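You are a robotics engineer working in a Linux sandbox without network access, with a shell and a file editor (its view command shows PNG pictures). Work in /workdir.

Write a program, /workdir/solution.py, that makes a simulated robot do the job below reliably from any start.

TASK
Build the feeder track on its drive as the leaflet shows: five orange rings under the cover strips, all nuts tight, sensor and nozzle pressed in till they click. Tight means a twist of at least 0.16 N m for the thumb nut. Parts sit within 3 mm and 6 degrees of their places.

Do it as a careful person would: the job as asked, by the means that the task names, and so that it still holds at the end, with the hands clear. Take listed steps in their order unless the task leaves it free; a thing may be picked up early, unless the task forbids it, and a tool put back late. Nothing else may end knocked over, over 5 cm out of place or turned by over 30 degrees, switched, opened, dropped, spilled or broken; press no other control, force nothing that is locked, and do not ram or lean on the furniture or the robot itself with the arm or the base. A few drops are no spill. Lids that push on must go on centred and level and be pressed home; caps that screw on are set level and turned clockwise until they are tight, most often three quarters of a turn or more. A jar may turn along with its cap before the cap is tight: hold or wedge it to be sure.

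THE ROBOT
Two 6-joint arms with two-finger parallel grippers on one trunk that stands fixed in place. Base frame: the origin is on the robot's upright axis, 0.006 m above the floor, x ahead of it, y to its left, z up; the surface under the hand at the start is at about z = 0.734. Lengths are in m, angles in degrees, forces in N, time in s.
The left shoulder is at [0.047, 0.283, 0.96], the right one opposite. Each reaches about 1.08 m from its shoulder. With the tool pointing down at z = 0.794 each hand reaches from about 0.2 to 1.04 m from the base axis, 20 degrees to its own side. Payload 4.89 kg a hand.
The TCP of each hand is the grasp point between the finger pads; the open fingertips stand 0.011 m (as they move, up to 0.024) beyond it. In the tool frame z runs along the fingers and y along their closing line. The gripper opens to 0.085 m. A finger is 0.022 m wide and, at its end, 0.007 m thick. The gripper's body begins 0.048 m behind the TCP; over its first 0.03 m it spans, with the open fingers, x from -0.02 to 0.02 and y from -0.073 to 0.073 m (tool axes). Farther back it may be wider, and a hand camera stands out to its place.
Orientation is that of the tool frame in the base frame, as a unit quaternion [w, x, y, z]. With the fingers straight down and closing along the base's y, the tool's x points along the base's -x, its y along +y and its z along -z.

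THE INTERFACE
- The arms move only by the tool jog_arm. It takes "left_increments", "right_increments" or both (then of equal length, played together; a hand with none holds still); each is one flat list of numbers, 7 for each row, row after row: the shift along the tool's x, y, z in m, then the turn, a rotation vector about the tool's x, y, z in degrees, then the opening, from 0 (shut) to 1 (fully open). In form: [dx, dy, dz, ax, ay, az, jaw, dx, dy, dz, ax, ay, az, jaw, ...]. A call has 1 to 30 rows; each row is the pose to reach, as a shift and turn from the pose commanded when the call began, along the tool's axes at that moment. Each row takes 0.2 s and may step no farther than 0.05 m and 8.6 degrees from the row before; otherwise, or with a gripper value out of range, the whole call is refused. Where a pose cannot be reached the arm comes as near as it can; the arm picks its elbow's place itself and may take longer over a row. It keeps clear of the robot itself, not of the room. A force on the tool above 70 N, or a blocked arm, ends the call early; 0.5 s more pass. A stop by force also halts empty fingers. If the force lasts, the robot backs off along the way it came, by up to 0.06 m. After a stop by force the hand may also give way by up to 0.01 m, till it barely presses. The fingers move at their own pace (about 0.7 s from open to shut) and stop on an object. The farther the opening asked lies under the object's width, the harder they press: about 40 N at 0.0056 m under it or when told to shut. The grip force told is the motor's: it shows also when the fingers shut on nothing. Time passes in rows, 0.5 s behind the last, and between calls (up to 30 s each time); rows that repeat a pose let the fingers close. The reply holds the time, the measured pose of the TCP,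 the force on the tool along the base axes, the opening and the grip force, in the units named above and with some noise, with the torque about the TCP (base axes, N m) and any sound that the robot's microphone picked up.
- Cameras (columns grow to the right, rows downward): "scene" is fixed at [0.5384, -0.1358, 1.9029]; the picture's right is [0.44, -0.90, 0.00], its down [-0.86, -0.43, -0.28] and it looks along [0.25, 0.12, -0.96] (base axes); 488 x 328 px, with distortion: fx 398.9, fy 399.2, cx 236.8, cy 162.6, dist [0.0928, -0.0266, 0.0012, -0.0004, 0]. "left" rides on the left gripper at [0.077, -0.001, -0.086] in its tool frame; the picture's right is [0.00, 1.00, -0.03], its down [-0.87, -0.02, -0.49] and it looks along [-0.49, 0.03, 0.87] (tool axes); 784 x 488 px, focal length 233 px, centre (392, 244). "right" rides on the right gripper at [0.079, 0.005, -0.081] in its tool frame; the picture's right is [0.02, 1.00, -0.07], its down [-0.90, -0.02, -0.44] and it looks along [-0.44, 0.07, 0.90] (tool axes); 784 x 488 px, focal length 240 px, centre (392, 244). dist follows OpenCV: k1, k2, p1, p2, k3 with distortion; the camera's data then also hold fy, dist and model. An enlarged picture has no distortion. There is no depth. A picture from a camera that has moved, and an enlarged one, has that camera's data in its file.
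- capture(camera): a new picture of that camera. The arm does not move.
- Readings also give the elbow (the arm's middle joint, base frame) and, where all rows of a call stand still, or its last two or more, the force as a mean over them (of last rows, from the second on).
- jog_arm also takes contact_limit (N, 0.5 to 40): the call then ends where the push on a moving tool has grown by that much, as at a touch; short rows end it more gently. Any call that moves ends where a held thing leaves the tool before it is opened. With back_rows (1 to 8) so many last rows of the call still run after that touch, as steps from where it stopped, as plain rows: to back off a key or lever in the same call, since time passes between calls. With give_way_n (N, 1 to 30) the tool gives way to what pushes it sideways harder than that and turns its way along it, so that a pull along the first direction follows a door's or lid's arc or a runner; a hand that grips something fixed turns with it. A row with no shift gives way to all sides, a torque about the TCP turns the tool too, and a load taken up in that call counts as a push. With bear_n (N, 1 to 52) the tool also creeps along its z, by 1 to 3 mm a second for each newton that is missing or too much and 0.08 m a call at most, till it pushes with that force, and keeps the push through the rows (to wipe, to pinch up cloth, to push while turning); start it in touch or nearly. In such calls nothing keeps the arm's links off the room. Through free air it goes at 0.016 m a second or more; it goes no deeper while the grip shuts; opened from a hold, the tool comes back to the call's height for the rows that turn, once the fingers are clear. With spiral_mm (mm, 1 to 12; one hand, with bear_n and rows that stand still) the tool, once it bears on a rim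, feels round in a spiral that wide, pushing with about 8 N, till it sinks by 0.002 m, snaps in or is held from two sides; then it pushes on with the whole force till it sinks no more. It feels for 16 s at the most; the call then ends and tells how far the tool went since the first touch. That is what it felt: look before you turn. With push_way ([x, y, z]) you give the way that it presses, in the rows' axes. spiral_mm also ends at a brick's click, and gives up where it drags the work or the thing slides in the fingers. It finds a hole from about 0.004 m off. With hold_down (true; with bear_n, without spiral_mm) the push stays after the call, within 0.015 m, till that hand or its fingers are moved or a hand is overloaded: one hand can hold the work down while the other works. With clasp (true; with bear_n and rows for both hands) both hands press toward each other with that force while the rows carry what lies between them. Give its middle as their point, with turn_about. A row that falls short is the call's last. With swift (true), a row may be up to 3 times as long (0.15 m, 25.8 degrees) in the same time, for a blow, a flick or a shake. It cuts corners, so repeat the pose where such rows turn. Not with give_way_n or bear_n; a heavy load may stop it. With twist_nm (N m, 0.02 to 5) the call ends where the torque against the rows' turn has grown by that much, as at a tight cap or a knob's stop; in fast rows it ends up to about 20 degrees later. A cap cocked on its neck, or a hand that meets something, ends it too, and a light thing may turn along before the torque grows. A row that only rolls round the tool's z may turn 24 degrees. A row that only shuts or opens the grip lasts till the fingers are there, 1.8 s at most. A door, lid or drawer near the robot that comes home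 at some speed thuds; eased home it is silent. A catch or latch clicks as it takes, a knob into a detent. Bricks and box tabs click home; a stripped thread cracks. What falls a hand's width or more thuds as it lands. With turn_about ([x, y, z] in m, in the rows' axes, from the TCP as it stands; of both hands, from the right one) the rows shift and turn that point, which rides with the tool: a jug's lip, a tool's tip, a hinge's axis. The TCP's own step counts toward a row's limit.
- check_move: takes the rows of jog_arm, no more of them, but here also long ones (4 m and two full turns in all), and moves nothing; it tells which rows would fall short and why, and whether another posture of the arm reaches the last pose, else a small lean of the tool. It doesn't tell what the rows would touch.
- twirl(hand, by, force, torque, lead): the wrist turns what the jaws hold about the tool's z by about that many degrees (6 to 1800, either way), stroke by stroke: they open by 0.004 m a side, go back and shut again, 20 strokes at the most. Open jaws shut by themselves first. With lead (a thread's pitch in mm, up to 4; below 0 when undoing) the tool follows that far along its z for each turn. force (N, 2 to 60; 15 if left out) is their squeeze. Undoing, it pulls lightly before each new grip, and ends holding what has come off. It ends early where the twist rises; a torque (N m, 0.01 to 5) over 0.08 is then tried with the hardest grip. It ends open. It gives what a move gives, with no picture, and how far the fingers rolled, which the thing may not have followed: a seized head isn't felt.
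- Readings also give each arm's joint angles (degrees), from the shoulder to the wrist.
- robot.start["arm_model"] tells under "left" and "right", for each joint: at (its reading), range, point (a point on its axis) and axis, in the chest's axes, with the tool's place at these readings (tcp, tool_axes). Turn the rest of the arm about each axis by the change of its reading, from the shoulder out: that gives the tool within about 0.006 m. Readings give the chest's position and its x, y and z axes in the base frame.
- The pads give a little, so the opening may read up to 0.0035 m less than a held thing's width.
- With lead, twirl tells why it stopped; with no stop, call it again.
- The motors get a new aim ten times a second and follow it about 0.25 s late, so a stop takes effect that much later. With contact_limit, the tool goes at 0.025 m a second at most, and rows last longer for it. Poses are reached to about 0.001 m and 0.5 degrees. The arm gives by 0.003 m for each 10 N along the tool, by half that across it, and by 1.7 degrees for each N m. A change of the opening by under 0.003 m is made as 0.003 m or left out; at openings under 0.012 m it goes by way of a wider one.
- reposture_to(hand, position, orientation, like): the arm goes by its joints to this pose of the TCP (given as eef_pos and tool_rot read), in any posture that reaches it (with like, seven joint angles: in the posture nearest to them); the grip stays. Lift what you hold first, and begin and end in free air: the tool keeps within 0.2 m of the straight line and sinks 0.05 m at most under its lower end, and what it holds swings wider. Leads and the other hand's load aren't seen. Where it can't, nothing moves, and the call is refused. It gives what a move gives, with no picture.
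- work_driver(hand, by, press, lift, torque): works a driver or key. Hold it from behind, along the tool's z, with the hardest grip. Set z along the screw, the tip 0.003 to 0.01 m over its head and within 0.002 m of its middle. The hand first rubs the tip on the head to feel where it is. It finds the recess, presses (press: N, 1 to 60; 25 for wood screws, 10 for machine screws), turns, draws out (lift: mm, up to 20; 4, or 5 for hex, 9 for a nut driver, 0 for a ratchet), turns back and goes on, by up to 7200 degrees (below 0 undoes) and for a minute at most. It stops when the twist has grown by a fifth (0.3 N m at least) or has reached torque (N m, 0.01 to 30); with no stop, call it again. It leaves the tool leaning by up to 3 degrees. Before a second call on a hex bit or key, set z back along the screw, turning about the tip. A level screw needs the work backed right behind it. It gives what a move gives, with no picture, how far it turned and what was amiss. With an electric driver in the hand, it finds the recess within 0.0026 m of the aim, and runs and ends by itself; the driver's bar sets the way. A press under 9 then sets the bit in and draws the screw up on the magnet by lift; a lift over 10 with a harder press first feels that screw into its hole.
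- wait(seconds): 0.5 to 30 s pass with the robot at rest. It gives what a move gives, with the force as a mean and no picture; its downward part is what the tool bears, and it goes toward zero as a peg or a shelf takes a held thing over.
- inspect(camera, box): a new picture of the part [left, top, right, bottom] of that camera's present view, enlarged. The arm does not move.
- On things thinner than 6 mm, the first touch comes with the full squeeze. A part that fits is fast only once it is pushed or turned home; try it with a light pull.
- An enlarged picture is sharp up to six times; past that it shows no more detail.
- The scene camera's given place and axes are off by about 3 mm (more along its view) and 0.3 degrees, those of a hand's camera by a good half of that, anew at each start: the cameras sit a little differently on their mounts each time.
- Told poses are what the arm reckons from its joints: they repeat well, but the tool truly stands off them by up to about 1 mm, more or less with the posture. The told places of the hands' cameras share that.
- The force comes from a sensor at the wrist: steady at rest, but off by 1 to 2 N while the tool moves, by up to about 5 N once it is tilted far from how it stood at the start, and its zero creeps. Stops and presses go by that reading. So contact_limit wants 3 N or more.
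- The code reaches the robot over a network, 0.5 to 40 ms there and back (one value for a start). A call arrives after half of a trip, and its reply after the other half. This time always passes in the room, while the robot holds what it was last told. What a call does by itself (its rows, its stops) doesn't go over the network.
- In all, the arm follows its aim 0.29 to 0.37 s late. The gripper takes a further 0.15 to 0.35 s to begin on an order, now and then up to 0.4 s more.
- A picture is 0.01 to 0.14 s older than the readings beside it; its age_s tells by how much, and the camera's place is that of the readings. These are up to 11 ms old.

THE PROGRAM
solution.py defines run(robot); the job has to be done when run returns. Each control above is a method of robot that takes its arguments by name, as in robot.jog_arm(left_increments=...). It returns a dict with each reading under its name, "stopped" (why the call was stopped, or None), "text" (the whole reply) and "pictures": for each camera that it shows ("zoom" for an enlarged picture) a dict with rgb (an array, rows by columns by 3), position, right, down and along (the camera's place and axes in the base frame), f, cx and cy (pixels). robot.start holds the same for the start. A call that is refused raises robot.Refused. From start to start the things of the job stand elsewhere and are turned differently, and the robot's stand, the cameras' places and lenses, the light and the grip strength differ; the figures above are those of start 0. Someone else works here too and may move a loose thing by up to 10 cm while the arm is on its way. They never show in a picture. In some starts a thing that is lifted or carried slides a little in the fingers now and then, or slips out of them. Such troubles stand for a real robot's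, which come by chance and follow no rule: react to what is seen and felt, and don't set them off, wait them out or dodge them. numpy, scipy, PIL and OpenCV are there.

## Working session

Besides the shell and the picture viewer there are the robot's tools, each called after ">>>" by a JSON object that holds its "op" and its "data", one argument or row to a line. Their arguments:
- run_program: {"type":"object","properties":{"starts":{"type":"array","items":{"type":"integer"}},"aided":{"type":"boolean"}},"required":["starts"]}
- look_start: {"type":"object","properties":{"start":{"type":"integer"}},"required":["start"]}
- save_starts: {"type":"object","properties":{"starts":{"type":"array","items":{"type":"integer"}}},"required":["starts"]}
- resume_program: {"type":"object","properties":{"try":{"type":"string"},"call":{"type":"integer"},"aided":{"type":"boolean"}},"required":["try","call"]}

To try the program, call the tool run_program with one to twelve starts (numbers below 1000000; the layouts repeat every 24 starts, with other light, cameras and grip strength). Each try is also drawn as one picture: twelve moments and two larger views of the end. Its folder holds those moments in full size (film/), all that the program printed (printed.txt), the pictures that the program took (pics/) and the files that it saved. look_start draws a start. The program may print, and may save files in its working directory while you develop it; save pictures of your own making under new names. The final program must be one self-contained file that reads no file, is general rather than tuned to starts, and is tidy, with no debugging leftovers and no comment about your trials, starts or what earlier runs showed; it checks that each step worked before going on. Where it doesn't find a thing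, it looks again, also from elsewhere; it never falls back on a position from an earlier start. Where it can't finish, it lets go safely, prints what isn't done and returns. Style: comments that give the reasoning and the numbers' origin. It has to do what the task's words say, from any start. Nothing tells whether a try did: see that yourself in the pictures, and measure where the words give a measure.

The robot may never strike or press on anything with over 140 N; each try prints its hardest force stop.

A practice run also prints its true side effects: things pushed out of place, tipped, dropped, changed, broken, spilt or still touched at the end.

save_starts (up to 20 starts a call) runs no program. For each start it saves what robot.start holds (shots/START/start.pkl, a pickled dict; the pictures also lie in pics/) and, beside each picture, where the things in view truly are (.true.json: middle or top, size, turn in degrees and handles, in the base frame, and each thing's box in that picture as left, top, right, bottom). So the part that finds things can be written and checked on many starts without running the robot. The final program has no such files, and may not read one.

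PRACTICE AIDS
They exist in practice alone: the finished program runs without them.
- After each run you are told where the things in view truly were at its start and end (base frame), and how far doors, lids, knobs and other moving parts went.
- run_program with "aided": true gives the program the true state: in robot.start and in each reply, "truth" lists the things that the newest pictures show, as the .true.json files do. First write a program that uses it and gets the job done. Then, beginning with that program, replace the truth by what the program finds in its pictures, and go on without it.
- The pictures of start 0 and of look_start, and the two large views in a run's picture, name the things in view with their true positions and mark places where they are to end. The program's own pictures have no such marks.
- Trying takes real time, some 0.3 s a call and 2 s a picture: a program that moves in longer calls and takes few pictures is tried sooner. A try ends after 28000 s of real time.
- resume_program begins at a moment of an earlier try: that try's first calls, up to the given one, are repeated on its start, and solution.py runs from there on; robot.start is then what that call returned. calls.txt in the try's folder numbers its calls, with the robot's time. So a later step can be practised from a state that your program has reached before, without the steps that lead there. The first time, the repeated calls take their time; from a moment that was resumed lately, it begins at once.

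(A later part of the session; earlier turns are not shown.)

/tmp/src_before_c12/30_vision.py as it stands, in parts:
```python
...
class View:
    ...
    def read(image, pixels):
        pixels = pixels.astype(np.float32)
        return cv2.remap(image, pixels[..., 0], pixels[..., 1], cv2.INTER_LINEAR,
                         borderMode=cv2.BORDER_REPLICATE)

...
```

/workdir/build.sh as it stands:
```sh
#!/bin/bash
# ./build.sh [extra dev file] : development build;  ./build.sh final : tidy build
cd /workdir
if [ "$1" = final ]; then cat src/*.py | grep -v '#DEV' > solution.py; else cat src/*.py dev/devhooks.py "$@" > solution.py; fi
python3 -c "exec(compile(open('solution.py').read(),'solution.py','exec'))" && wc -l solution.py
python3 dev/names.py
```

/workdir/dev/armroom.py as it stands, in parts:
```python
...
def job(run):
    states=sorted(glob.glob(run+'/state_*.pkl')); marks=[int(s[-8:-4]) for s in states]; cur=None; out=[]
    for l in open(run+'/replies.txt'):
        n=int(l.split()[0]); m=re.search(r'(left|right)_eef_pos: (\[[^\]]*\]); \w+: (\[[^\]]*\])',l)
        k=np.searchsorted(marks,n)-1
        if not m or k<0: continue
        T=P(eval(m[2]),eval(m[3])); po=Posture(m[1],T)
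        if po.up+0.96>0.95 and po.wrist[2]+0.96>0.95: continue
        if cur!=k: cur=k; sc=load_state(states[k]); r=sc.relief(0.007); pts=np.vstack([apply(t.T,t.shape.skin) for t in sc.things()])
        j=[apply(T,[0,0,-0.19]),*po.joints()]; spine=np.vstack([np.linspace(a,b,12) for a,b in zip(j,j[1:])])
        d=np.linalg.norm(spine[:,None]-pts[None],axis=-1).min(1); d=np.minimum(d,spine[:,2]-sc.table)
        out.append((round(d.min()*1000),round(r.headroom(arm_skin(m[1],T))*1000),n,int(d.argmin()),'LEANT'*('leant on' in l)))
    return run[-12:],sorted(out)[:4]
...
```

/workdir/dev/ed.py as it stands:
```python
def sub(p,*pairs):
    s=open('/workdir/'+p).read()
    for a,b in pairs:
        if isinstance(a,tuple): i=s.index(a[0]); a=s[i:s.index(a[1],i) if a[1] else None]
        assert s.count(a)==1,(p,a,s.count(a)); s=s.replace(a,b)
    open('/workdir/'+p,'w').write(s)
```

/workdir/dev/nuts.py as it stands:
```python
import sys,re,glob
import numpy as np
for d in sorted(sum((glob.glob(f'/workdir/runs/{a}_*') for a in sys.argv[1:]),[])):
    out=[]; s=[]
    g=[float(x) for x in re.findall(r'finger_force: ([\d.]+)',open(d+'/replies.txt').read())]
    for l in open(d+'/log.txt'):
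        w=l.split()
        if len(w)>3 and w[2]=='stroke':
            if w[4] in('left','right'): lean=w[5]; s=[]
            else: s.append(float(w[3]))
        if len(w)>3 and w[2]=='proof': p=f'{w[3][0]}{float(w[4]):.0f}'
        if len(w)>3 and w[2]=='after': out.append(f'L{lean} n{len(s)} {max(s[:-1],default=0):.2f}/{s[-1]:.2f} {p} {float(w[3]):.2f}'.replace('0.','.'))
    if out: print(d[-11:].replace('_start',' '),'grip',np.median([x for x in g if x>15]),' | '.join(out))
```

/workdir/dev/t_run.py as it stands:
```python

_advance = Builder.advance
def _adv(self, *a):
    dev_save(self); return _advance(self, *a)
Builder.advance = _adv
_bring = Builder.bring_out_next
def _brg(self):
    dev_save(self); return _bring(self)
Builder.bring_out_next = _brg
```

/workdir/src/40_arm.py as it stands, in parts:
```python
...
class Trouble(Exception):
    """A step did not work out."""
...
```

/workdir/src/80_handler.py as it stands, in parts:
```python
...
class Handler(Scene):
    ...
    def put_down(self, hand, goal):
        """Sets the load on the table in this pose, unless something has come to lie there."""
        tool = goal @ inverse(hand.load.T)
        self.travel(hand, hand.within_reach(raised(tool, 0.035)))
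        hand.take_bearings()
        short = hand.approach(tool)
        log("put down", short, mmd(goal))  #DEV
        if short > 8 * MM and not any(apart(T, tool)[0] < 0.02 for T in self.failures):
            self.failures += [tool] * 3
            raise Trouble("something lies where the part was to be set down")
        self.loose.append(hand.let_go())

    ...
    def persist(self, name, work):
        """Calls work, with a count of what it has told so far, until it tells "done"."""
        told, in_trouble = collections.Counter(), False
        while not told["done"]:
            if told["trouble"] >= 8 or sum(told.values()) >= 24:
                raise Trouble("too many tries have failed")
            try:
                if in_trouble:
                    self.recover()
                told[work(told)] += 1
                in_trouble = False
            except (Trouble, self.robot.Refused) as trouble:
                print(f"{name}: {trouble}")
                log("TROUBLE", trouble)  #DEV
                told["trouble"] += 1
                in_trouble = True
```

>>> {"op": "run_program", "data": {
  "starts": [138,127,130,133,123,126,129,139]
}}

```text
start 138: the program ran to its end; ended at 2036 s after 906 calls; force stops 0; side effects: none; picture: runs/045_start138/film.png
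truly, at the start (base frame, m): track bed middle [0.93, 0.325, 0.761], turned 78.0 degrees; guide rail middle [0.85, 0.298, 0.762], turned 81.0 degrees; cover strip middle [0.736, 0.342, 0.766], turned 111.0 degrees; guide rail middle [0.797, 0.305, 0.762], turned 84.0 degrees; cover strip middle [0.731, 0.158, 0.756], turned 80.0 degrees; stop block middle [0.739, -0.308, 0.759], turned -127.0 degrees; air block middle [0.86, -0.435, 0.759], turned -28.0 degrees; trial ring middle [0.8, -0.151, 0.761], turned 75.0 degrees; trial ring middle [0.811, -0.2, 0.761], turned -77.0 degrees; trial ring middle [0.814, -0.26, 0.761], turned 79.0 degrees; trial ring middle [0.827, -0.314, 0.761], turned -101.0 degrees; trial ring middle [0.831, -0.362, 0.761], turned 100.0 degrees; queue sensor middle [0.931, 0.107, 0.752], turned 118.0 degrees; blast nozzle middle [1.015, 0.0, 0.752], turned -131.0 degrees; thumb nut middle [0.769, -0.014, 0.752], turned -131.0 degrees; thumb nut middle [0.745, 0.034, 0.752], turned 168.0 degrees
truly, at the end (base frame, m): track bed middle [0.838, 0.044, 0.823], turned -81.0 degrees; guide rail middle [0.861, 0.048, 0.831], turned -81.0 degrees; cover strip middle [0.819, 0.041, 0.844], turned -81.0 degrees; guide rail middle [0.816, 0.041, 0.831], turned -81.0 degrees; cover strip middle [0.858, 0.047, 0.844], turned 99.0 degrees; stop block middle [0.852, -0.044, 0.833], turned -81.0 degrees; air block middle [0.824, 0.133, 0.833], turned 99.0 degrees; trial ring middle [0.848, -0.019, 0.83], turned 85.0 degrees; trial ring middle [0.843, 0.012, 0.83], turned -69.0 degrees; trial ring middle [0.838, 0.043, 0.83], turned 90.0 degrees; trial ring middle [0.833, 0.074, 0.83], turned 49.0 degrees; trial ring middle [0.828, 0.106, 0.83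], turned 100.0 degrees; queue sensor middle [0.852, -0.044, 0.855], turned 38.0 degrees; blast nozzle middle [0.824, 0.133, 0.853], turned -1.0 degrees; thumb nut middle [0.868, 0.001, 0.846], turned 165.0 degrees; thumb nut middle [0.853, 0.095, 0.846], turned 140.0 degrees
The feeder track is built.

start 127: the program ran to its end; ended at 1770 s after 863 calls; force stops 0; side effects: none; picture: runs/045_start127/film.png
truly, at the start (base frame, m): track bed middle [0.961, 0.266, 0.757], turned 99.0 degrees; guide rail middle [0.88, 0.262, 0.758], turned 83.0 degrees; cover strip middle [0.761, 0.026, 0.748], turned 77.0 degrees; guide rail middle [0.812, 0.279, 0.758], turned 73.0 degrees; cover strip middle [0.75, 0.358, 0.757], turned 112.0 degrees; stop block middle [0.845, -0.555, 0.754], turned 96.0 degrees; air block middle [0.764, -0.12, 0.754], turned -33.0 degrees; trial ring middle [0.858, -0.241, 0.757], turned 90.0 degrees; trial ring middle [0.854, -0.287, 0.757], turned 107.0 degrees; trial ring middle [0.846, -0.336, 0.757], turned 80.0 degrees; trial ring middle [0.841, -0.391, 0.757], turned 75.0 degrees; trial ring middle [0.84, -0.436, 0.757], turned 90.0 degrees; queue sensor middle [0.961, -0.047, 0.747], turned 60.0 degrees; blast nozzle middle [0.656, -0.175, 0.747], turned 98.0 degrees; thumb nut middle [0.722, -0.417, 0.748], turned 49.0 degrees; thumb nut middle [0.779, -0.344, 0.748], turned -26.0 degrees
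truly, at the end (base frame, m): track bed middle [0.843, -0.065, 0.817], turned 92.0 degrees; guide rail middle [0.865, -0.064, 0.825], turned -88.0 degrees; cover strip middle [0.863, -0.065, 0.837], turned 92.0 degrees; guide rail middle [0.822, -0.066, 0.825], turned -88.0 degrees; cover strip middle [0.824, -0.066, 0.837], turned -88.0 degrees; stop block middle [0.847, -0.153, 0.827], turned -88.0 degrees; air block middle [0.84, 0.023, 0.827], turned 92.0 degrees; trial ring middle [0.845, -0.128, 0.824], turned 95.0 degrees; trial ring middle [0.845, -0.098, 0.824], turned 88.0 degrees; trial ring middle [0.844, -0.066, 0.824], turned 84.0 degrees; trial ring middle [0.843, -0.035, 0.824], turned 79.0 degrees; trial ring middle [0.842, -0.004, 0.824], turned 92.0 degrees; queue sensor middle [0.847, -0.153, 0.848], turned 32.0 degrees; blast nozzle middle [0.84, 0.023, 0.846], turned 42.0 degrees; thumb nut middle [0.824, -0.112, 0.84], turned -160.0 degrees; thumb nut middle [0.863, -0.017, 0.84], turned 141.0 degrees
stop block: the part was not where it had been
thumb nut 1: a part slipped out of the fingers
The feeder track is built.

start 130: the program ran to its end; ended at 2201 s after 1045 calls; force stops 0; side effects: none; picture: runs/045_start130/film.png
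truly, at the start (base frame, m): track bed middle [0.93, 0.378, 0.754], turned -91.0 degrees; guide rail middle [0.872, 0.388, 0.754], turned 88.0 degrees; cover strip middle [0.663, 0.242, 0.749], turned 75.0 degrees; guide rail middle [0.808, 0.407, 0.754], turned 88.0 degrees; cover strip middle [0.737, 0.257, 0.75], turned -86.0 degrees; stop block middle [0.743, 0.129, 0.752], turned -34.0 degrees; air block middle [1.02, 0.166, 0.752], turned -88.0 degrees; trial ring middle [0.879, -0.051, 0.753], turned 94.0 degrees; trial ring middle [0.864, -0.099, 0.753], turned 93.0 degrees; trial ring middle [0.881, -0.155, 0.753], turned 96.0 degrees; trial ring middle [0.877, -0.215, 0.753], turned 165.0 degrees; trial ring middle [0.879, -0.265, 0.753], turned 92.0 degrees; queue sensor middle [0.712, -0.204, 0.745], turned 146.0 degrees; blast nozzle middle [0.718, -0.327, 0.744], turned -41.0 degrees; thumb nut middle [0.805, 0.028, 0.745], turned 21.0 degrees; thumb nut middle [0.665, 0.043, 0.745], turned -99.0 degrees
truly, at the end (base frame, m): track bed middle [0.858, 0.126, 0.824], turned -85.0 degrees; guide rail middle [0.883, 0.128, 0.833], turned -85.0 degrees; cover strip middle [0.836, 0.123, 0.847], turned -85.0 degrees; guide rail middle [0.833, 0.124, 0.833], turned -85.0 degrees; cover strip middle [0.881, 0.128, 0.847], turned 95.0 degrees; stop block middle [0.867, 0.025, 0.836], turned -85.0 degrees; air block middle [0.849, 0.226, 0.836], turned 95.0 degrees; trial ring middle [0.864, 0.054, 0.832], turned 94.0 degrees; trial ring middle [0.861, 0.089, 0.832], turned 36.0 degrees; trial ring middle [0.858, 0.125, 0.832], turned 96.0 degrees; trial ring middle [0.855, 0.162, 0.832], turned 167.0 degrees; trial ring middle [0.851, 0.197, 0.832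], turned -54.0 degrees; queue sensor middle [0.867, 0.025, 0.86], turned 35.0 degrees; blast nozzle middle [0.849, 0.226, 0.858], turned 155.0 degrees; thumb nut middle [0.888, 0.075, 0.85], turned 3.0 degrees; thumb nut middle [0.878, 0.182, 0.85], turned -105.0 degrees
ring 5: a part slipped out of the fingers
air block: a part slipped out of the fingers
air block: a part slipped out of the fingers
air block: a part slipped out of the fingers
air block: a part slipped out of the fingers
cover strip 2: a part slipped out of the fingers
The feeder track is built.

start 133: the program ran to its end; ended at 2089 s after 1017 calls; force stops 0; side effects: none; picture: runs/045_start133/film.png
truly, at the start (base frame, m): track bed middle [0.897, 0.508, 0.761], turned 79.0 degrees; guide rail middle [0.818, 0.508, 0.762], turned 90.0 degrees; cover strip middle [0.703, 0.485, 0.766], turned 113.0 degrees; guide rail middle [0.757, 0.515, 0.762], turned 96.0 degrees; cover strip middle [0.623, 0.459, 0.757], turned -40.0 degrees; stop block middle [0.706, 0.193, 0.759], turned -112.0 degrees; air block middle [1.094, -0.174, 0.759], turned 125.0 degrees; trial ring middle [0.864, 0.029, 0.76], turned -72.0 degrees; trial ring middle [0.879, -0.017, 0.76], turned 178.0 degrees; trial ring middle [0.893, -0.063, 0.76], turned 108.0 degrees; trial ring middle [0.908, -0.109, 0.76], turned 108.0 degrees; trial ring middle [0.925, -0.165, 0.76], turned 103.0 degrees; queue sensor middle [0.945, 0.008, 0.752], turned 110.0 degrees; blast nozzle middle [0.79, -0.217, 0.752], turned 30.0 degrees; thumb nut middle [0.793, 0.12, 0.752], turned 3.0 degrees; thumb nut middle [0.798, 0.008, 0.752], turned -116.0 degrees
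truly, at the end (base frame, m): track bed middle [0.87, 0.22, 0.829], turned -79.0 degrees; guide rail middle [0.894, 0.224, 0.838], turned -79.0 degrees; cover strip middle [0.892, 0.224, 0.852], turned 101.0 degrees; guide rail middle [0.846, 0.215, 0.838], turned -79.0 degrees; cover strip middle [0.848, 0.216, 0.852], turned -79.0 degrees; stop block middle [0.889, 0.124, 0.841], turned 101.0 degrees; air block middle [0.851, 0.317, 0.841], turned -79.0 degrees; trial ring middle [0.883, 0.152, 0.837], turned -61.0 degrees; trial ring middle [0.876, 0.186, 0.837], turned 132.0 degrees; trial ring middle [0.87, 0.22, 0.837], turned 65.0 degrees; trial ring middle [0.864, 0.253, 0.837], turned 166.0 degrees; trial ring middle [0.856, 0.288, 0.837], turned -179.0 degrees; queue sensor middle [0.889, 0.124, 0.864], turned 45.0 degrees; blast nozzle middle [0.851, 0.317, 0.862], turned -148.0 degrees; thumb nut middle [0.904, 0.173, 0.855], turned -168.0 degrees; thumb nut middle [0.884, 0.276, 0.855], turned 68.0 degrees
stop block: a part slipped out of the fingers
stop block: something lies where the part was to be set down
While letting go: something lies where the part was to be set down
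ring 4: a part slipped out of the fingers
cover strip 2: a part slipped out of the fingers
thumb nut 1: the part was not where it had been
nozzle: a part slipped out of the fingers
The feeder track is built.

start 123: the program ran to its end; ended at 1885 s after 897 calls; force stops 0; side effects: none; picture: runs/045_start123/film.png
truly, at the start (base frame, m): track bed middle [0.992, 0.073, 0.765], turned -96.0 degrees; guide rail middle [0.921, 0.08, 0.766], turned -96.0 degrees; cover strip middle [0.925, -0.169, 0.755], turned 84.0 degrees; guide rail middle [0.875, 0.085, 0.766], turned -96.0 degrees; cover strip middle [0.762, -0.154, 0.755], turned 116.0 degrees; stop block middle [0.729, -0.648, 0.761], turned 123.0 degrees; air block middle [0.962, -0.269, 0.761], turned -16.0 degrees; trial ring middle [0.833, -0.348, 0.763], turned -102.0 degrees; trial ring middle [0.823, -0.393, 0.763], turned -102.0 degrees; trial ring middle [0.813, -0.439, 0.763], turned -102.0 degrees; trial ring middle [0.804, -0.484, 0.763], turned -102.0 degrees; trial ring middle [0.794, -0.529, 0.763], turned -102.0 degrees; queue sensor middle [0.636, -0.364, 0.754], turned 171.0 degrees; blast nozzle middle [0.758, -0.358, 0.754], turned 118.0 degrees; thumb nut middle [1.01, -0.243, 0.755], turned -54.0 degrees; thumb nut middle [0.666, -0.317, 0.755], turned 99.0 degrees
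truly, at the end (base frame, m): track bed middle [0.854, -0.201, 0.825], turned 77.0 degrees; guide rail middle [0.876, -0.206, 0.833], turned 77.0 degrees; cover strip middle [0.834, -0.196, 0.846], turned -104.0 degrees; guide rail middle [0.832, -0.196, 0.833], turned 77.0 degrees; cover strip middle [0.874, -0.205, 0.846], turned 77.0 degrees; stop block middle [0.832, -0.289, 0.836], turned -104.0 degrees; air block middle [0.875, -0.113, 0.836], turned 77.0 degrees; trial ring middle [0.839, -0.264, 0.833], turned -112.0 degrees; trial ring middle [0.846, -0.232, 0.833], turned -113.0 degrees; trial ring middle [0.854, -0.201, 0.833], turned -112.0 degrees; trial ring middle [0.861, -0.17, 0.833], turned -114.0 degrees; trial ring middle [0.87, -0.139, 0.833], turned -113.0 degrees; queue sensor middle [0.832, -0.289, 0.858], turned 17.0 degrees; blast nozzle middle [0.875, -0.113, 0.856], turned 7.0 degrees; thumb nut middle [0.865, -0.253, 0.849], turned 173.0 degrees; thumb nut middle [0.887, -0.159, 0.849], turned -31.0 degrees
The feeder track is built.

start 126: the program ran to its end; ended at 2192 s after 1015 calls; force stops 0; side effects: none; picture: runs/045_start126/film.png
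truly, at the start (base frame, m): track bed middle [0.903, 0.412, 0.76], turned -78.0 degrees; guide rail middle [0.819, 0.381, 0.761], turned -76.0 degrees; cover strip middle [0.654, 0.478, 0.76], turned -38.0 degrees; guide rail middle [0.753, 0.406, 0.761], turned -99.0 degrees; cover strip middle [0.653, 0.271, 0.755], turned 41.0 degrees; stop block middle [0.754, -0.121, 0.758], turned 6.0 degrees; air block middle [1.028, -0.31, 0.758], turned -164.0 degrees; trial ring middle [0.901, -0.065, 0.761], turned 107.0 degrees; trial ring middle [0.902, -0.117, 0.761], turned -98.0 degrees; trial ring middle [0.906, -0.171, 0.761], turned -105.0 degrees; trial ring middle [0.914, -0.225, 0.761], turned 103.0 degrees; trial ring middle [0.913, -0.279, 0.761], turned 89.0 degrees; queue sensor middle [0.754, -0.049, 0.751], turned -69.0 degrees; blast nozzle middle [0.967, 0.102, 0.751], turned 82.0 degrees; thumb nut middle [0.745, 0.004, 0.752], turned 77.0 degrees; thumb nut middle [0.823, -0.285, 0.752], turned 55.0 degrees
truly, at the end (base frame, m): track bed middle [0.874, 0.111, 0.822], turned -80.0 degrees; guide rail middle [0.896, 0.115, 0.831], turned 100.0 degrees; cover strip middle [0.854, 0.108, 0.844], turned -80.0 degrees; guide rail middle [0.853, 0.107, 0.831], turned 100.0 degrees; cover strip middle [0.895, 0.115, 0.844], turned 100.0 degrees; stop block middle [0.89, 0.021, 0.833], turned 100.0 degrees; air block middle [0.859, 0.2, 0.833], turned -80.0 degrees; trial ring middle [0.885, 0.048, 0.83], turned 163.0 degrees; trial ring middle [0.88, 0.079, 0.83], turned -80.0 degrees; trial ring middle [0.864, 0.174, 0.83], turned -116.0 degrees; trial ring middle [0.874, 0.111, 0.83], turned 110.0 degrees; trial ring middle [0.869, 0.142,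 0.83], turned 100.0 degrees; queue sensor middle [0.89, 0.021, 0.855], turned 40.0 degrees; blast nozzle middle [0.859, 0.2, 0.853], turned 10.0 degrees; thumb nut middle [0.904, 0.067, 0.846], turned -7.0 degrees; thumb nut middle [0.845, 0.155, 0.846], turned 20.0 degrees
ring 3: the fingers did not get hold of the part
cover strip 2: a part slipped out of the fingers
The feeder track is built.

start 129: the program ran to its end; ended at 1911 s after 868 calls; force stops 0; side effects: none; picture: runs/045_start129/film.png
truly, at the start (base frame, m): track bed middle [0.902, 0.236, 0.754], turned 66.0 degrees; guide rail middle [0.832, 0.234, 0.754], turned 71.0 degrees; cover strip middle [0.718, 0.071, 0.745], turned 5.0 degrees; guide rail middle [0.784, 0.241, 0.754], turned -98.0 degrees; cover strip middle [0.743, 0.264, 0.759], turned -108.0 degrees; stop block middle [0.746, -0.468, 0.751], turned 138.0 degrees; air block middle [0.629, -0.2, 0.751], turned 18.0 degrees; trial ring middle [0.845, -0.256, 0.752], turned 80.0 degrees; trial ring middle [0.836, -0.304, 0.752], turned 80.0 degrees; trial ring middle [0.837, -0.353, 0.752], turned 94.0 degrees; trial ring middle [0.819, -0.4, 0.752], turned 80.0 degrees; trial ring middle [0.802, -0.447, 0.752], turned 87.0 degrees; queue sensor middle [0.678, -0.169, 0.744], turned -175.0 degrees; blast nozzle middle [0.71, -0.382, 0.744], turned -65.0 degrees; thumb nut middle [0.961, 0.003, 0.744], turned 158.0 degrees; thumb nut middle [0.968, -0.11, 0.744], turned 38.0 degrees
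truly, at the end (base frame, m): track bed middle [0.849, -0.029, 0.821], turned -96.0 degrees; guide rail middle [0.874, -0.031, 0.83], turned 84.0 degrees; cover strip middle [0.872, -0.031, 0.844], turned 84.0 degrees; guide rail middle [0.825, -0.026, 0.83], turned 84.0 degrees; cover strip middle [0.828, -0.026, 0.844], turned -96.0 degrees; stop block middle [0.838, -0.127, 0.833], turned -96.0 degrees; air block middle [0.86, 0.069, 0.833], turned 84.0 degrees; trial ring middle [0.841, -0.098, 0.829], turned 76.0 degrees; trial ring middle [0.844, -0.064, 0.829], turned 75.0 degrees; trial ring middle [0.85, -0.029, 0.829], turned 83.0 degrees; trial ring middle [0.853, 0.005, 0.829], turned 76.0 degrees; trial ring middle [0.857, 0.041, 0.829], turned 5.0 degrees; queue sensor middle [0.838, -0.127, 0.857], turned 23.0 degrees; blast nozzle middle [0.86, 0.069, 0.855], turned 64.0 degrees; thumb nut middle [0.831, 0.027, 0.847], turned 34.0 degrees; thumb nut middle [0.868, -0.083, 0.847], turned 97.0 degrees
The feeder track is built.

start 139: the program ran to its end; ended at 1938 s after 902 calls; force stops 0; side effects: none; picture: runs/045_start139/film.png
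truly, at the start (base frame, m): track bed middle [0.962, 0.33, 0.764], turned 82.0 degrees; guide rail middle [0.876, 0.285, 0.765], turned 87.0 degrees; cover strip middle [0.797, 0.187, 0.766], turned -93.0 degrees; guide rail middle [0.827, 0.298, 0.765], turned 97.0 degrees; cover strip middle [0.649, 0.336, 0.755], turned -100.0 degrees; stop block middle [0.791, 0.069, 0.761], turned 169.0 degrees; air block middle [0.63, -0.229, 0.761], turned -2.0 degrees; trial ring middle [0.852, -0.183, 0.763], turned 96.0 degrees; trial ring middle [0.854, -0.24, 0.763], turned 91.0 degrees; trial ring middle [0.855, -0.288, 0.763], turned -19.0 degrees; trial ring middle [0.855, -0.335, 0.763], turned 161.0 degrees; trial ring middle [0.855, -0.395, 0.763], turned 93.0 degrees; queue sensor middle [0.86, -0.48, 0.754], turned 170.0 degrees; blast nozzle middle [0.74, -0.259, 0.753], turned 80.0 degrees; thumb nut middle [0.989, -0.023, 0.754], turned -164.0 degrees; thumb nut middle [0.75, -0.197, 0.754], turned 114.0 degrees
truly, at the end (base frame, m): track bed middle [0.846, 0.001, 0.829], turned -90.0 degrees; guide rail middle [0.87, 0.001, 0.838], turned 90.0 degrees; cover strip middle [0.868, 0.001, 0.852], turned 90.0 degrees; guide rail middle [0.823, 0.001, 0.838], turned -90.0 degrees; cover strip middle [0.825, 0.001, 0.852], turned -90.0 degrees; stop block middle [0.847, -0.095, 0.84], turned 90.0 degrees; air block middle [0.846, 0.097, 0.84], turned 90.0 degrees; trial ring middle [0.847, -0.067, 0.837], turned 95.0 degrees; trial ring middle [0.847, -0.034, 0.837], turned 90.0 degrees; trial ring middle [0.847, 0.0, 0.837], turned -18.0 degrees; trial ring middle [0.847, 0.033, 0.837], turned -54.0 degrees; trial ring middle [0.847, 0.068, 0.837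], turned 90.0 degrees; queue sensor middle [0.847, -0.095, 0.864], turned -128.0 degrees; blast nozzle middle [0.846, 0.097, 0.861], turned 60.0 degrees; thumb nut middle [0.87, -0.05, 0.854], turned 74.0 degrees; thumb nut middle [0.823, 0.052, 0.854], turned -152.0 degrees
air block: the part was not where it had been
The feeder track is built.
```

```bash
cd /workdir && grep -c "leant on\|blocked" runs/045*/replies.txt | grep -v ":0"; python dev/armroom.py 045; python dev/nuts.py 045; awk '/step 9 air/{p=1} /step 10 /{p=0} p' runs/045_start130/log.txt | grep -v "check\|  down" | cut -c1-140 | sed 's/ [0-9]*s\]//'
```

```text
045_start127 [(67, 14, 767, 0, ''), (69, 16, 768, 0, ''), (114, 68, 802, 26, ''), (130, 81, 174, 0, '')]
045_start130 [(65, 13, 1010, 11, ''), (65, 13, 1011, 11, ''), (66, 10, 549, 3, ''), (67, 17, 548, 3, '')]
045_start133 [(68, 18, 919, 7, ''), (68, 18, 920, 7, ''), (81, 39, 921, 4, ''), (82, 41, 918, 4, '')]
045_start138 [(63, 12, 801, 23, ''), (64, 13, 800, 23, ''), (82, 31, 802, 23, ''), (86, 34, 799, 23, '')]
45 123 grip 40.7 L0 n6 .03/.17 T2 .15 | L0 n6 .05/.18 T1 .18 | L0 n6 .04/.28 T1 .23 | L0 n6 .03/.27 T2 .19
45 126 grip 49.7 L14 n16 .06/.13 T1 .23 | L0 n8 .04/.23 T0 .14 | L0 n8 .07/.20 T1 .15 | L0 n8 .03/.21 T1 .16
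45 127 grip 38.7 L0 n6 .02/.18 T3 .17 | L0 n6 .04/.16 T0 .12 | L0 n6 .02/.24 T1 .22 | L0 n6 .04/.23 T1 .15
45 129 grip 46.6 L0 n7 .03/.23 T4 .17 | L8 n13 .04/.24 T2 .26 | L0 n7 .03/.25 T1 .19 | L0 n7 .03/.23 T0 .24
45 130 grip 44.7 L0 n7 .03/.20 T0 .21 | L0 n7 .03/.22 T0 .17 | L0 n7 .02/.21 T0 .18 | L0 n7 .03/.12 T4 .20
45 133 grip 42.7 L0 n7 .04/.19 T1 .19 | L0 n7 .05/.25 T14 .15 | L0 n7 .04/.25 T0 .23 | L0 n7 .04/.20 T1 .19
45 138 grip 38.8 L8 n16 .08/.22 T1 .16 | L0 n8 .04/.20 T1 .15 | L0 n8 .04/.25 T0 .16 | L0 n8 .03/.19 T1 .16
45 139 grip 43.7 L0 n7 .03/.19 T0 .19 | L0 n7 .03/.26 T0 .23 | L0 n7 .05/.20 T2 .18 | L0 n7 .03/.15 T0 .17
[412 === step 9 air block
[417 examine air [0.8973] [-0.6  0.2  0.9] tilt 0.7 
[417 plan left True 28.5286 20.0 20.0031
[420 hover 0.726 
[423 gripped 0.0006 0.0218 0.0211 [ 0.2 -0.8 -0.7] [0.03 0.11 0.47][-0.39 -0.08 -0.08]
[424 DROP stopped in row 6 (left hand): the held thing left the tool; the commanded pose is now the measured one [1.0195 0.165  0.773
[424 TROUBLE a part slipped out of the fingers
[435 found air [1.09]
[435 look_for air 1.0895 [1.0196 0.1631 0.7521] from [1.0195 0.165  0.7736] 
[435 === step 9 air block
[440 examine air [0.9006] [-0.4  0.1  1.2] tilt 0.4 
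[440 plan left True 58.6113 20.0 20.0031
[443 hover 0.7622 
[446 gripped 0.0006 0.0218 0.0211 [-0.4 -0.5  0. ] [ 0.31 -0.44 -0.23][-0.22  0.06 -0.15]
[448 DROP stopped in row 6 (left hand): the held thing left the tool; the commanded pose is now the measured one [0.9228 0.1789 0.862
[448 TROUBLE a part slipped out of the fingers
[457 found air [0.89]
[457 found air []
[457 found air []
[457 look_for air 0.8865 [0.9557 0.2329 0.754 ] from [0.9228 0.1789 0.8628] 
[457 === step 9 air block
[462 examine air [0.8288] [-0.7  0.9  0.8] tilt 90.0 
[462 plan left False 76.4532 0.0 51.0
[464 hover 0.744 
[468 gripped 0.0007 0.0218 0.0211 [ 0.3 -0.1  0.3] [-0.02 -0.64 -0.61][ 0.16 -0.04  0.11]
[470 load SLID 0.6759 0.6731 [-0.33  0.04  1.05] [-0.3  0.4  0.3] 
[471 DROP stopped in row 16 (left hand): the held thing left the tool; the commanded pose is now the measured one [ 0.7307 -0.0192  0
[471 TROUBLE a part slipped out of the fingers
[481 found air [1.0]
[481 look_for air 0.9986 [ 0.8293 -0.0825  0.75  ] from [ 0.7307 -0.0192  0.7896] 
[481 === step 9 air block
[485 examine air [0.8963] [ 0.4  0.5 -3. ] tilt 90.3 
[485 plan right False 78.4718 50.0 40.0
[487 hover 0.8046 
[491 gripped 0.0006 0.0343 0.0338 [1.5 0.  0.5] [-0.27 -0.31  0.49][ 0.17 -0.08 -0.04]
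[493 load SLID 0.7286 0.7218 [ 2.04 -0.03  3.55] [-0.1  8.2 -0.1] 
[496 put down 0.0004 [776.   -78.   737.11][  0.   0. 105.]
[498 === step 9 air block
[502 examine air [0.8834] [-0.3  1.4 -0.8] tilt 0.6 
[502 plan left True 2.0011 0.0 0.0031
[505 hover 0.854 
[510 gripped 0.0004 0.0343 0.0338 [ 0.2 -0.4  0.5] [-0.21 -0.29 -0.01][-0.12 -0.34 -0.13]
[512 HEARD thud
[512 DROP stopped in row 19 (left hand): the held thing left the tool; the commanded pose is now the measured one [0.8007 0.1549 0.87
[512 TROUBLE a part slipped out of the fingers
[521 found air [1.03]
[521 look_for air 1.0294 [0.7404 0.1084 0.7521] from [0.8007 0.1549 0.8785] 
[521 === step 9 air block
[527 examine air [0.7924] [-0.3 -0.4  1.2] tilt 179.9 
[527 plan left False 165.4808 50.0 40.0
[529 hover 0.693 
[532 gripped 0.0003 0.0218 0.0211 [3.5 0.4 1.6] [-0.18  0.25 -0.12][-0.12 -0.23 -0.21]
[534 load SLID 0.746 0.6718 [0.32 0.22 2.9 ] [0.2 1.4 0.4] 
[536 put down 0.0006 [727.04 -36.49 754.35][ 15.7  119.27 119.27]
[538 === step 9 air block
[544 examine air [0.8248] [-0.7 -2.7  0.4] tilt 89.8 
[544 plan left True 60.6086 50.0 40.0031
[546 hover 0.5051 
[549 gripped 0.0004 0.0218 0.0211 [3.8 0.  1.9] [ 0.25 -0.42  0.09][-0.34  0.11  0.08]
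[554 track 0.7865 [-1.03 -1.3   0.05][0.   0.   0.13]
[556 load 0.703 0.703 [-0.28  0.02 -0.76] [ 0.3  0.3 -0. ] 
[559 lowered 0.0171 [0.55 0.12] [-1.3  0.2  2.6]
[561 === step 9 air block
[565 examine air [0.9097] [ 1.6 -0.3 -0.5] tilt 1.0 
[565 misfit 0.3696 -0.2164 0.0226
```

```bash
cd /workdir && awk '/step 3 stop/{p=1} /step 4 /{p=0} p' runs/045_start133/log.txt | grep -v "check\|  down" | cut -c1-140 | sed 's/ [0-9]*s\]//'; cat runs/045*/replies.txt | tr ';' '\n' | grep -v "eef_pos\|tool_rot\|contact_force\|moment\|grip_width\|finger_force\|joints allow\|jog_arm\|mean force" | sed -E 's/-?[0-9.]+/N/g; s/left|right/S/g' | sort | uniq -c | sort -rn | cut -c1-170 | head -30
```

```text
[150 === step 3 stop block
[154 examine stop [0.941] [ 0.1 -0.  -0.5] tilt 0.7 
[154 plan left True 2.5164 0.0 0.0111
[156 hover 0.861 
[159 gripped 0.0002 0.0207 0.0207 [-0.8  0.8  0. ] [-0.01 -0.16  0.02][-0.13 -0.09  0.  ]
[161 DROP stopped in row 9 (left hand): the held thing left the tool; the commanded pose is now the measured one [0.8809 0.157  0.8868
[161 TROUBLE a part slipped out of the fingers
[170 found stop [1.04]
[170 look_for stop 1.039 [0.7745 0.2332 0.7606] from [0.8809 0.157  0.8868] 
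[170 === step 3 stop block
[176 examine stop [0.8315] [-0.3 -0.  -0.1] tilt 90.3 
[176 plan left False 72.8839 10.0 41.0
[178 hover 0.8272 
[181 gripped 0.0005 0.0207 0.0207 [-0.5 -0.1 -0.2] [ 0.39 -0.35 -0.41][ 0.06 -0.13  0.17]
[183 load 0.7461 0.7461 [-0.25 -0.07  0.  ] [ 0.   0.3 -0.2] 
[186 put down 0.0106 [725.78 285.9  747.1 ][35.32 20.39 57.58]
[186 TROUBLE something lies where the part was to be set down
[189 put down 0.0095 [758.46 233.48 760.55][70.24 67.46 67.5 ]
[192 put down 0.0104 [736.   298.75 759.75][90.  0.  0.]
[194 === step 3 stop block
[198 examine stop [0.8429] [-0.7  5.7 -9.2] tilt 90.3 
[198 plan left True 55.2021 50.0 39.9965
[200 hover 0.7409 
[206 gripped 0.0005 0.0207 0.0207 [-2.9  1.8 -1.1] [0.38 0.2  0.25][ 0.17  0.19 -0.36]
[211 track 0.8398 [0.24 1.16 0.09][0.   0.   0.09]
[213 load 0.7033 0.7033 [-0.25 -0.01 -0.11] [-0.1  0.3 -0.1] 
[219   spiral stopped in row 2 (left hand): it sank and bears again, or is held from two sides; the commanded pose is now the measured
[219 lowered 0.4926 [-0.92  0.13] [0.9 2.9 1.3]
[221 === step 3 stop block
[225 examine stop [0.9227] [-1.   0.3  0.6] tilt 0.4 
[225 misfit 0.1053 -0.2519 0.3947
[710 === step 3 stop block
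[714 examine stop [0.9249] [ 0.   0.2 -0.4] tilt 0.7 
[714 misfit 0.3802 -0.0864 0.0168
[714 === step 14 thumb nut 3
[720 examine nut [0.8688] [-0.7 -0.2 -0.3] tilt 1.6 
[720 plan left True 0.0038 0.0 0.0141
[722 hover 0.7652 
[725 gripped 0.0004 0.0228 0.0226 [0.2 0.3 0.5] [-0.31 -0.06  0.02][ 0.08  0.08 -0.15]
[730 track 0.8303 [-0.22  0.37 -0.42][-0.    0.   -0.11]
[732 load 0.7887 0.7887 [-0.01 -0.   -0.04] [-0.1 -0.7 -0. ] 
[739 lowered 7.0499 [0.2  0.03] [0.9 0.3 0.3]
[741 === step 14 thumb nut 3
[745 examine nut [0.886] [-0.1 -0.3 -1.3] tilt 1.6 
[745 misfit 0.2221 5.3517 0.0
[745 stroke 330 left 0
[751   stroke 0.04 [0.  0.1 3.5] None
[755   stroke 0.02 [0.  1.2 1.4] None
[759   stroke 0.02 [ 0.3 -0.5  1.4] None
[763   stroke 0.02 [0.  0.2 0.9] None
[767   stroke 0.02 [0.4 0.8 0.5] None
[771   stroke 0.01 [ 1.3 -0.2  3. ] None
[775   stroke 0.25 [0.1 0.  2.3] None
[779   proof True 0.4664 -0.21
[780   after 0.23 None
[782 === step 14 thumb nut 3
[786 examine nut [0.875] [0.1 0.1 0.1] tilt 1.5 
[786 misfit 0.5587 0.0239 0.0
[790 === step 15 thumb nut 4
[795 examine nut [0.8453] [ 0.4 -0.1  0.9] tilt 1.6 
[795 plan left True 27.0551 25.0 24.9876
[796 ARRIVAL [0.0024, 0.4288]
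[798 hover 0.8138 
[802 gripped 0.0006 0.0228 0.0226 [ 2.9 -0.2  2.2] [-0.55 -0.47  0.05][0.07 0.52 0.05]
[807 track 0.8245 [ 1.12  0.13 -0.38][ 0.    0.   -0.08]
[809 load 0.826 0.826 [-0.04 -0.01 -0.35] [ 0.3 -0.1 -0.1] 
[813 lowered 5.933 [-0.08  0.16] [2.1 0.3 3. ]
[815 === step 15 thumb nut 4
[819 examine nut [0.8783] [ 0.1  0.6 -0.4] tilt 1.7 
[819 misfit 0.3275 5.1596 0.0
[819 stroke 330 left 0
[825   stroke 0.02 [ 1.7 -0.1  0.7] None
[829   stroke 0.03 [-0.1 -0.3  2.3] None
[833   stroke 0.04 [0.2 0.8 0.4] None
[837   stroke 0.02 [1.3 0.7 1. ] None
[841   stroke 0.03 [0.9 1.7 1.1] None
[845   stroke 0.03 [-0.1  0.2  3.7] None
[849   stroke 0.2 [ 0.1 -0.2  0. ] None
[853   proof True 0.7122 -0.24
[854   after 0.19 None
[856 === step 15 thumb nut 4
[860 examine nut [0.877] [0.2 0.6 0.1] tilt 1.5 
[860 misfit 0.5292 -0.2245 0.0
[864 === step 3 stop block
[868 examine stop [0.9242] [ 0.   0.3 -0.4] tilt 0.8 
[868 misfit 0.4118 -0.0472 0.0177
[868 === step 16 nozzle
[874 examine nozzle [0.8098] [0.5 0.4 1. ] tilt 93.5 
[874 plan right True 67.3936 48.0 45.0023
[877 hover 0.8208 
[880 gripped 0.0007 0.0144 0.0144 [1.1 0.1 0.2] [ 0.79 -0.11 -0.02][ 0.17 -0.24  0.19]
[882 DROP stopped in row 10 (right hand): the held thing left the tool; the commanded pose is now the measured one [0.8276 0.028  0.8
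[882 TROUBLE a part slipped out of the fingers
[892 found nozzle [1.06]
[892 look_for nozzle 1.0628 [0.86   0.0102 0.7642] from [0.8276 0.028  0.8458] 
[892 === step 16 nozzle
[898 examine nozzle [0.7624] [-0.   0.5  0.9] tilt 93.3 
[898 plan left False 92.543 2.0 2.0
[900 hover 0.6153 
[903 gripped 0.0004 0.0144 0.0144 [-0.4  0.1  2.2] [-0.21 -0.3   0.03][-0.09 -0.2  -0.07]
[905 load 0.6482 0.6482 [0.05 0.04 0.42] [0.  1.2 0.2] 
[907 put down 0.0009 [798.   -95.41 753.28][  0.   130.57 123.9 ]
[909 === step 16 nozzle
[915 examine nozzle [0.7932] [-0.1  0.3 -1.4] tilt 93.8 
[915 plan left True 62.7375 53.0 39.9858
[917 hover 0.7554 
[920 gripped 0.0003 0.0144 0.0144 [3.7 2.  3.4] [-0.28  0.14  0.13][0.04 0.09 0.01]
[925 track 0.8961 [0.21 0.02 0.01][0.   0.   0.01]
[925 block 0.8899 [ 0.01 -0.09 -0.03][-0.   0.  -0.5]
[927 load 0.8337 0.8337 [-0.13 -0.08  0.08] [ 0.4  0.3 -0.3] 
[932 lowered 9.8012 [0.53 0.12] [3.4 2.  3.5]
[934 === step 16 nozzle
[938 examine nozzle [0.8202] [ 0.1  0.1 -0.2] tilt 0.8 
[938 misfit 0.1965 9.7303 0.0
[944 touch [ 0.2588 -0.2927 -0.219 ] 0
[945 press 12 [-0.3  0.5 11.5]
[946 press 20 [ 0.2  0.6 19.1]
[947 press 28 [-1.3  0.1 27.8]
[948 HEARD snap
[948 press 36 [-2.7  0.5 34.9]
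[949 === step 16 nozzle
[953 examine nozzle [0.8656] [-0.  -0.  -0.4] tilt 0.5 
[953 misfit 0.234 -0.4226 0.0
[957 === step 17 sensor
[962 examine sensor [0.7177] [-0.  -0.1  0.3] tilt 93.8 
[962 plan left False 99.6032 11.5938 6.0
[964 hover 0.5351 
[967 gripped 0.0004 0.0123 0.0123 [1.1 0.2 1.2] [-0.42  0.08 -0.01][0.17 0.16 0.01]
[969 load SLID 0.6254 0.6095 [-3.81  0.03  2.93] [ 0.  -1.3  0.1] 
[971 put down 0.0007 [738.   300.01 753.87][94.  0.  0.]
[973 === step 17 sensor
[977 examine sensor [0.6614, 0.661, 0.6594] [ 2.3  3.8 -0.4] tilt 93.6 
[977 plan left True 61.5624 54.0 39.9852
[979 hover 0.7211 
[982 gripped 0.0008 0.0144 0.0144 [-2.9  1.2  0.9] [0.33 0.29 0.67][-0.17  0.07 -0.05]
[987 track 0.9297 [ 0.06  0.03 -0.07][ 0.    0.   -0.01]
[987 block 0.924 [-0.09  0.02  0.01][-0.    0.   -0.28]
[989 load SLID 0.779 0.7759 [-1.85 -0.08  0.86] [ 0.1  0.9 -0.1] 
[993 lowered 0.6722 [ 0.91 -0.46] [3.4 1.7 7.8]
[995 === step 17 sensor
[999 examine sensor [0.7603] [-0.2 -0.2  0.9] tilt 0.9 
[999 misfit 0.1787 1.0891 0.0
[1003 touch [ 0.0834 -0.0536 -0.7678] 0
[1004 press 12 [-0.4  0.6 12.1]
[1005 press 20 [-1.   1.4 20.5]
[1006 HEARD snap
[1006 press 28 [-0.9  0.9 26.4]
[1007 === step 17 sensor
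[1011 examine sensor [0.7861] [ 0.2  0.1 -0.2] tilt 0.3 
[1011 misfit 0.0388 0.039 0.0
[1012 ARRIVAL [0.0026, 0.5005]
[1016 ARRIVAL [0.0022, 0.3241]
[1017 END
    226  the commanded pose now lies on the row's line, as far along as the tool got
    226  stopped in row N (S hand): the force on the tool changed by as much as was asked
     61  the commanded pose is now the measured one
     42  stopped in row N (S hand): the torque grew by the amount asked
     16  heard: snap
     13  stopped in row N (S hand): the held thing S the tool
      7  the S tool went since the first touch: [N, N, N]
      6  stopped in row N (S hand): it sank and bears again, or is held from two sides
      2  heard: thud
```

```bash
cd /workdir && cat > /tmp/e.py <<'E'
exec(open('/workdir/dev/ed.py').read())
sub('src/80_handler.py',
('''raise Trouble("something lies where the part was to be set down")''','''raise Trouble("the part meets something before it is down")'''),
('''told["trouble"] >= 8 or sum(told.values()) >= 24''','''told["trouble"] >= 12 or sum(told.values()) >= 32'''))
E
python /tmp/e.py; ./build.sh dev/t_run.py dev/guard.py
```

```text
2560 solution.py
```

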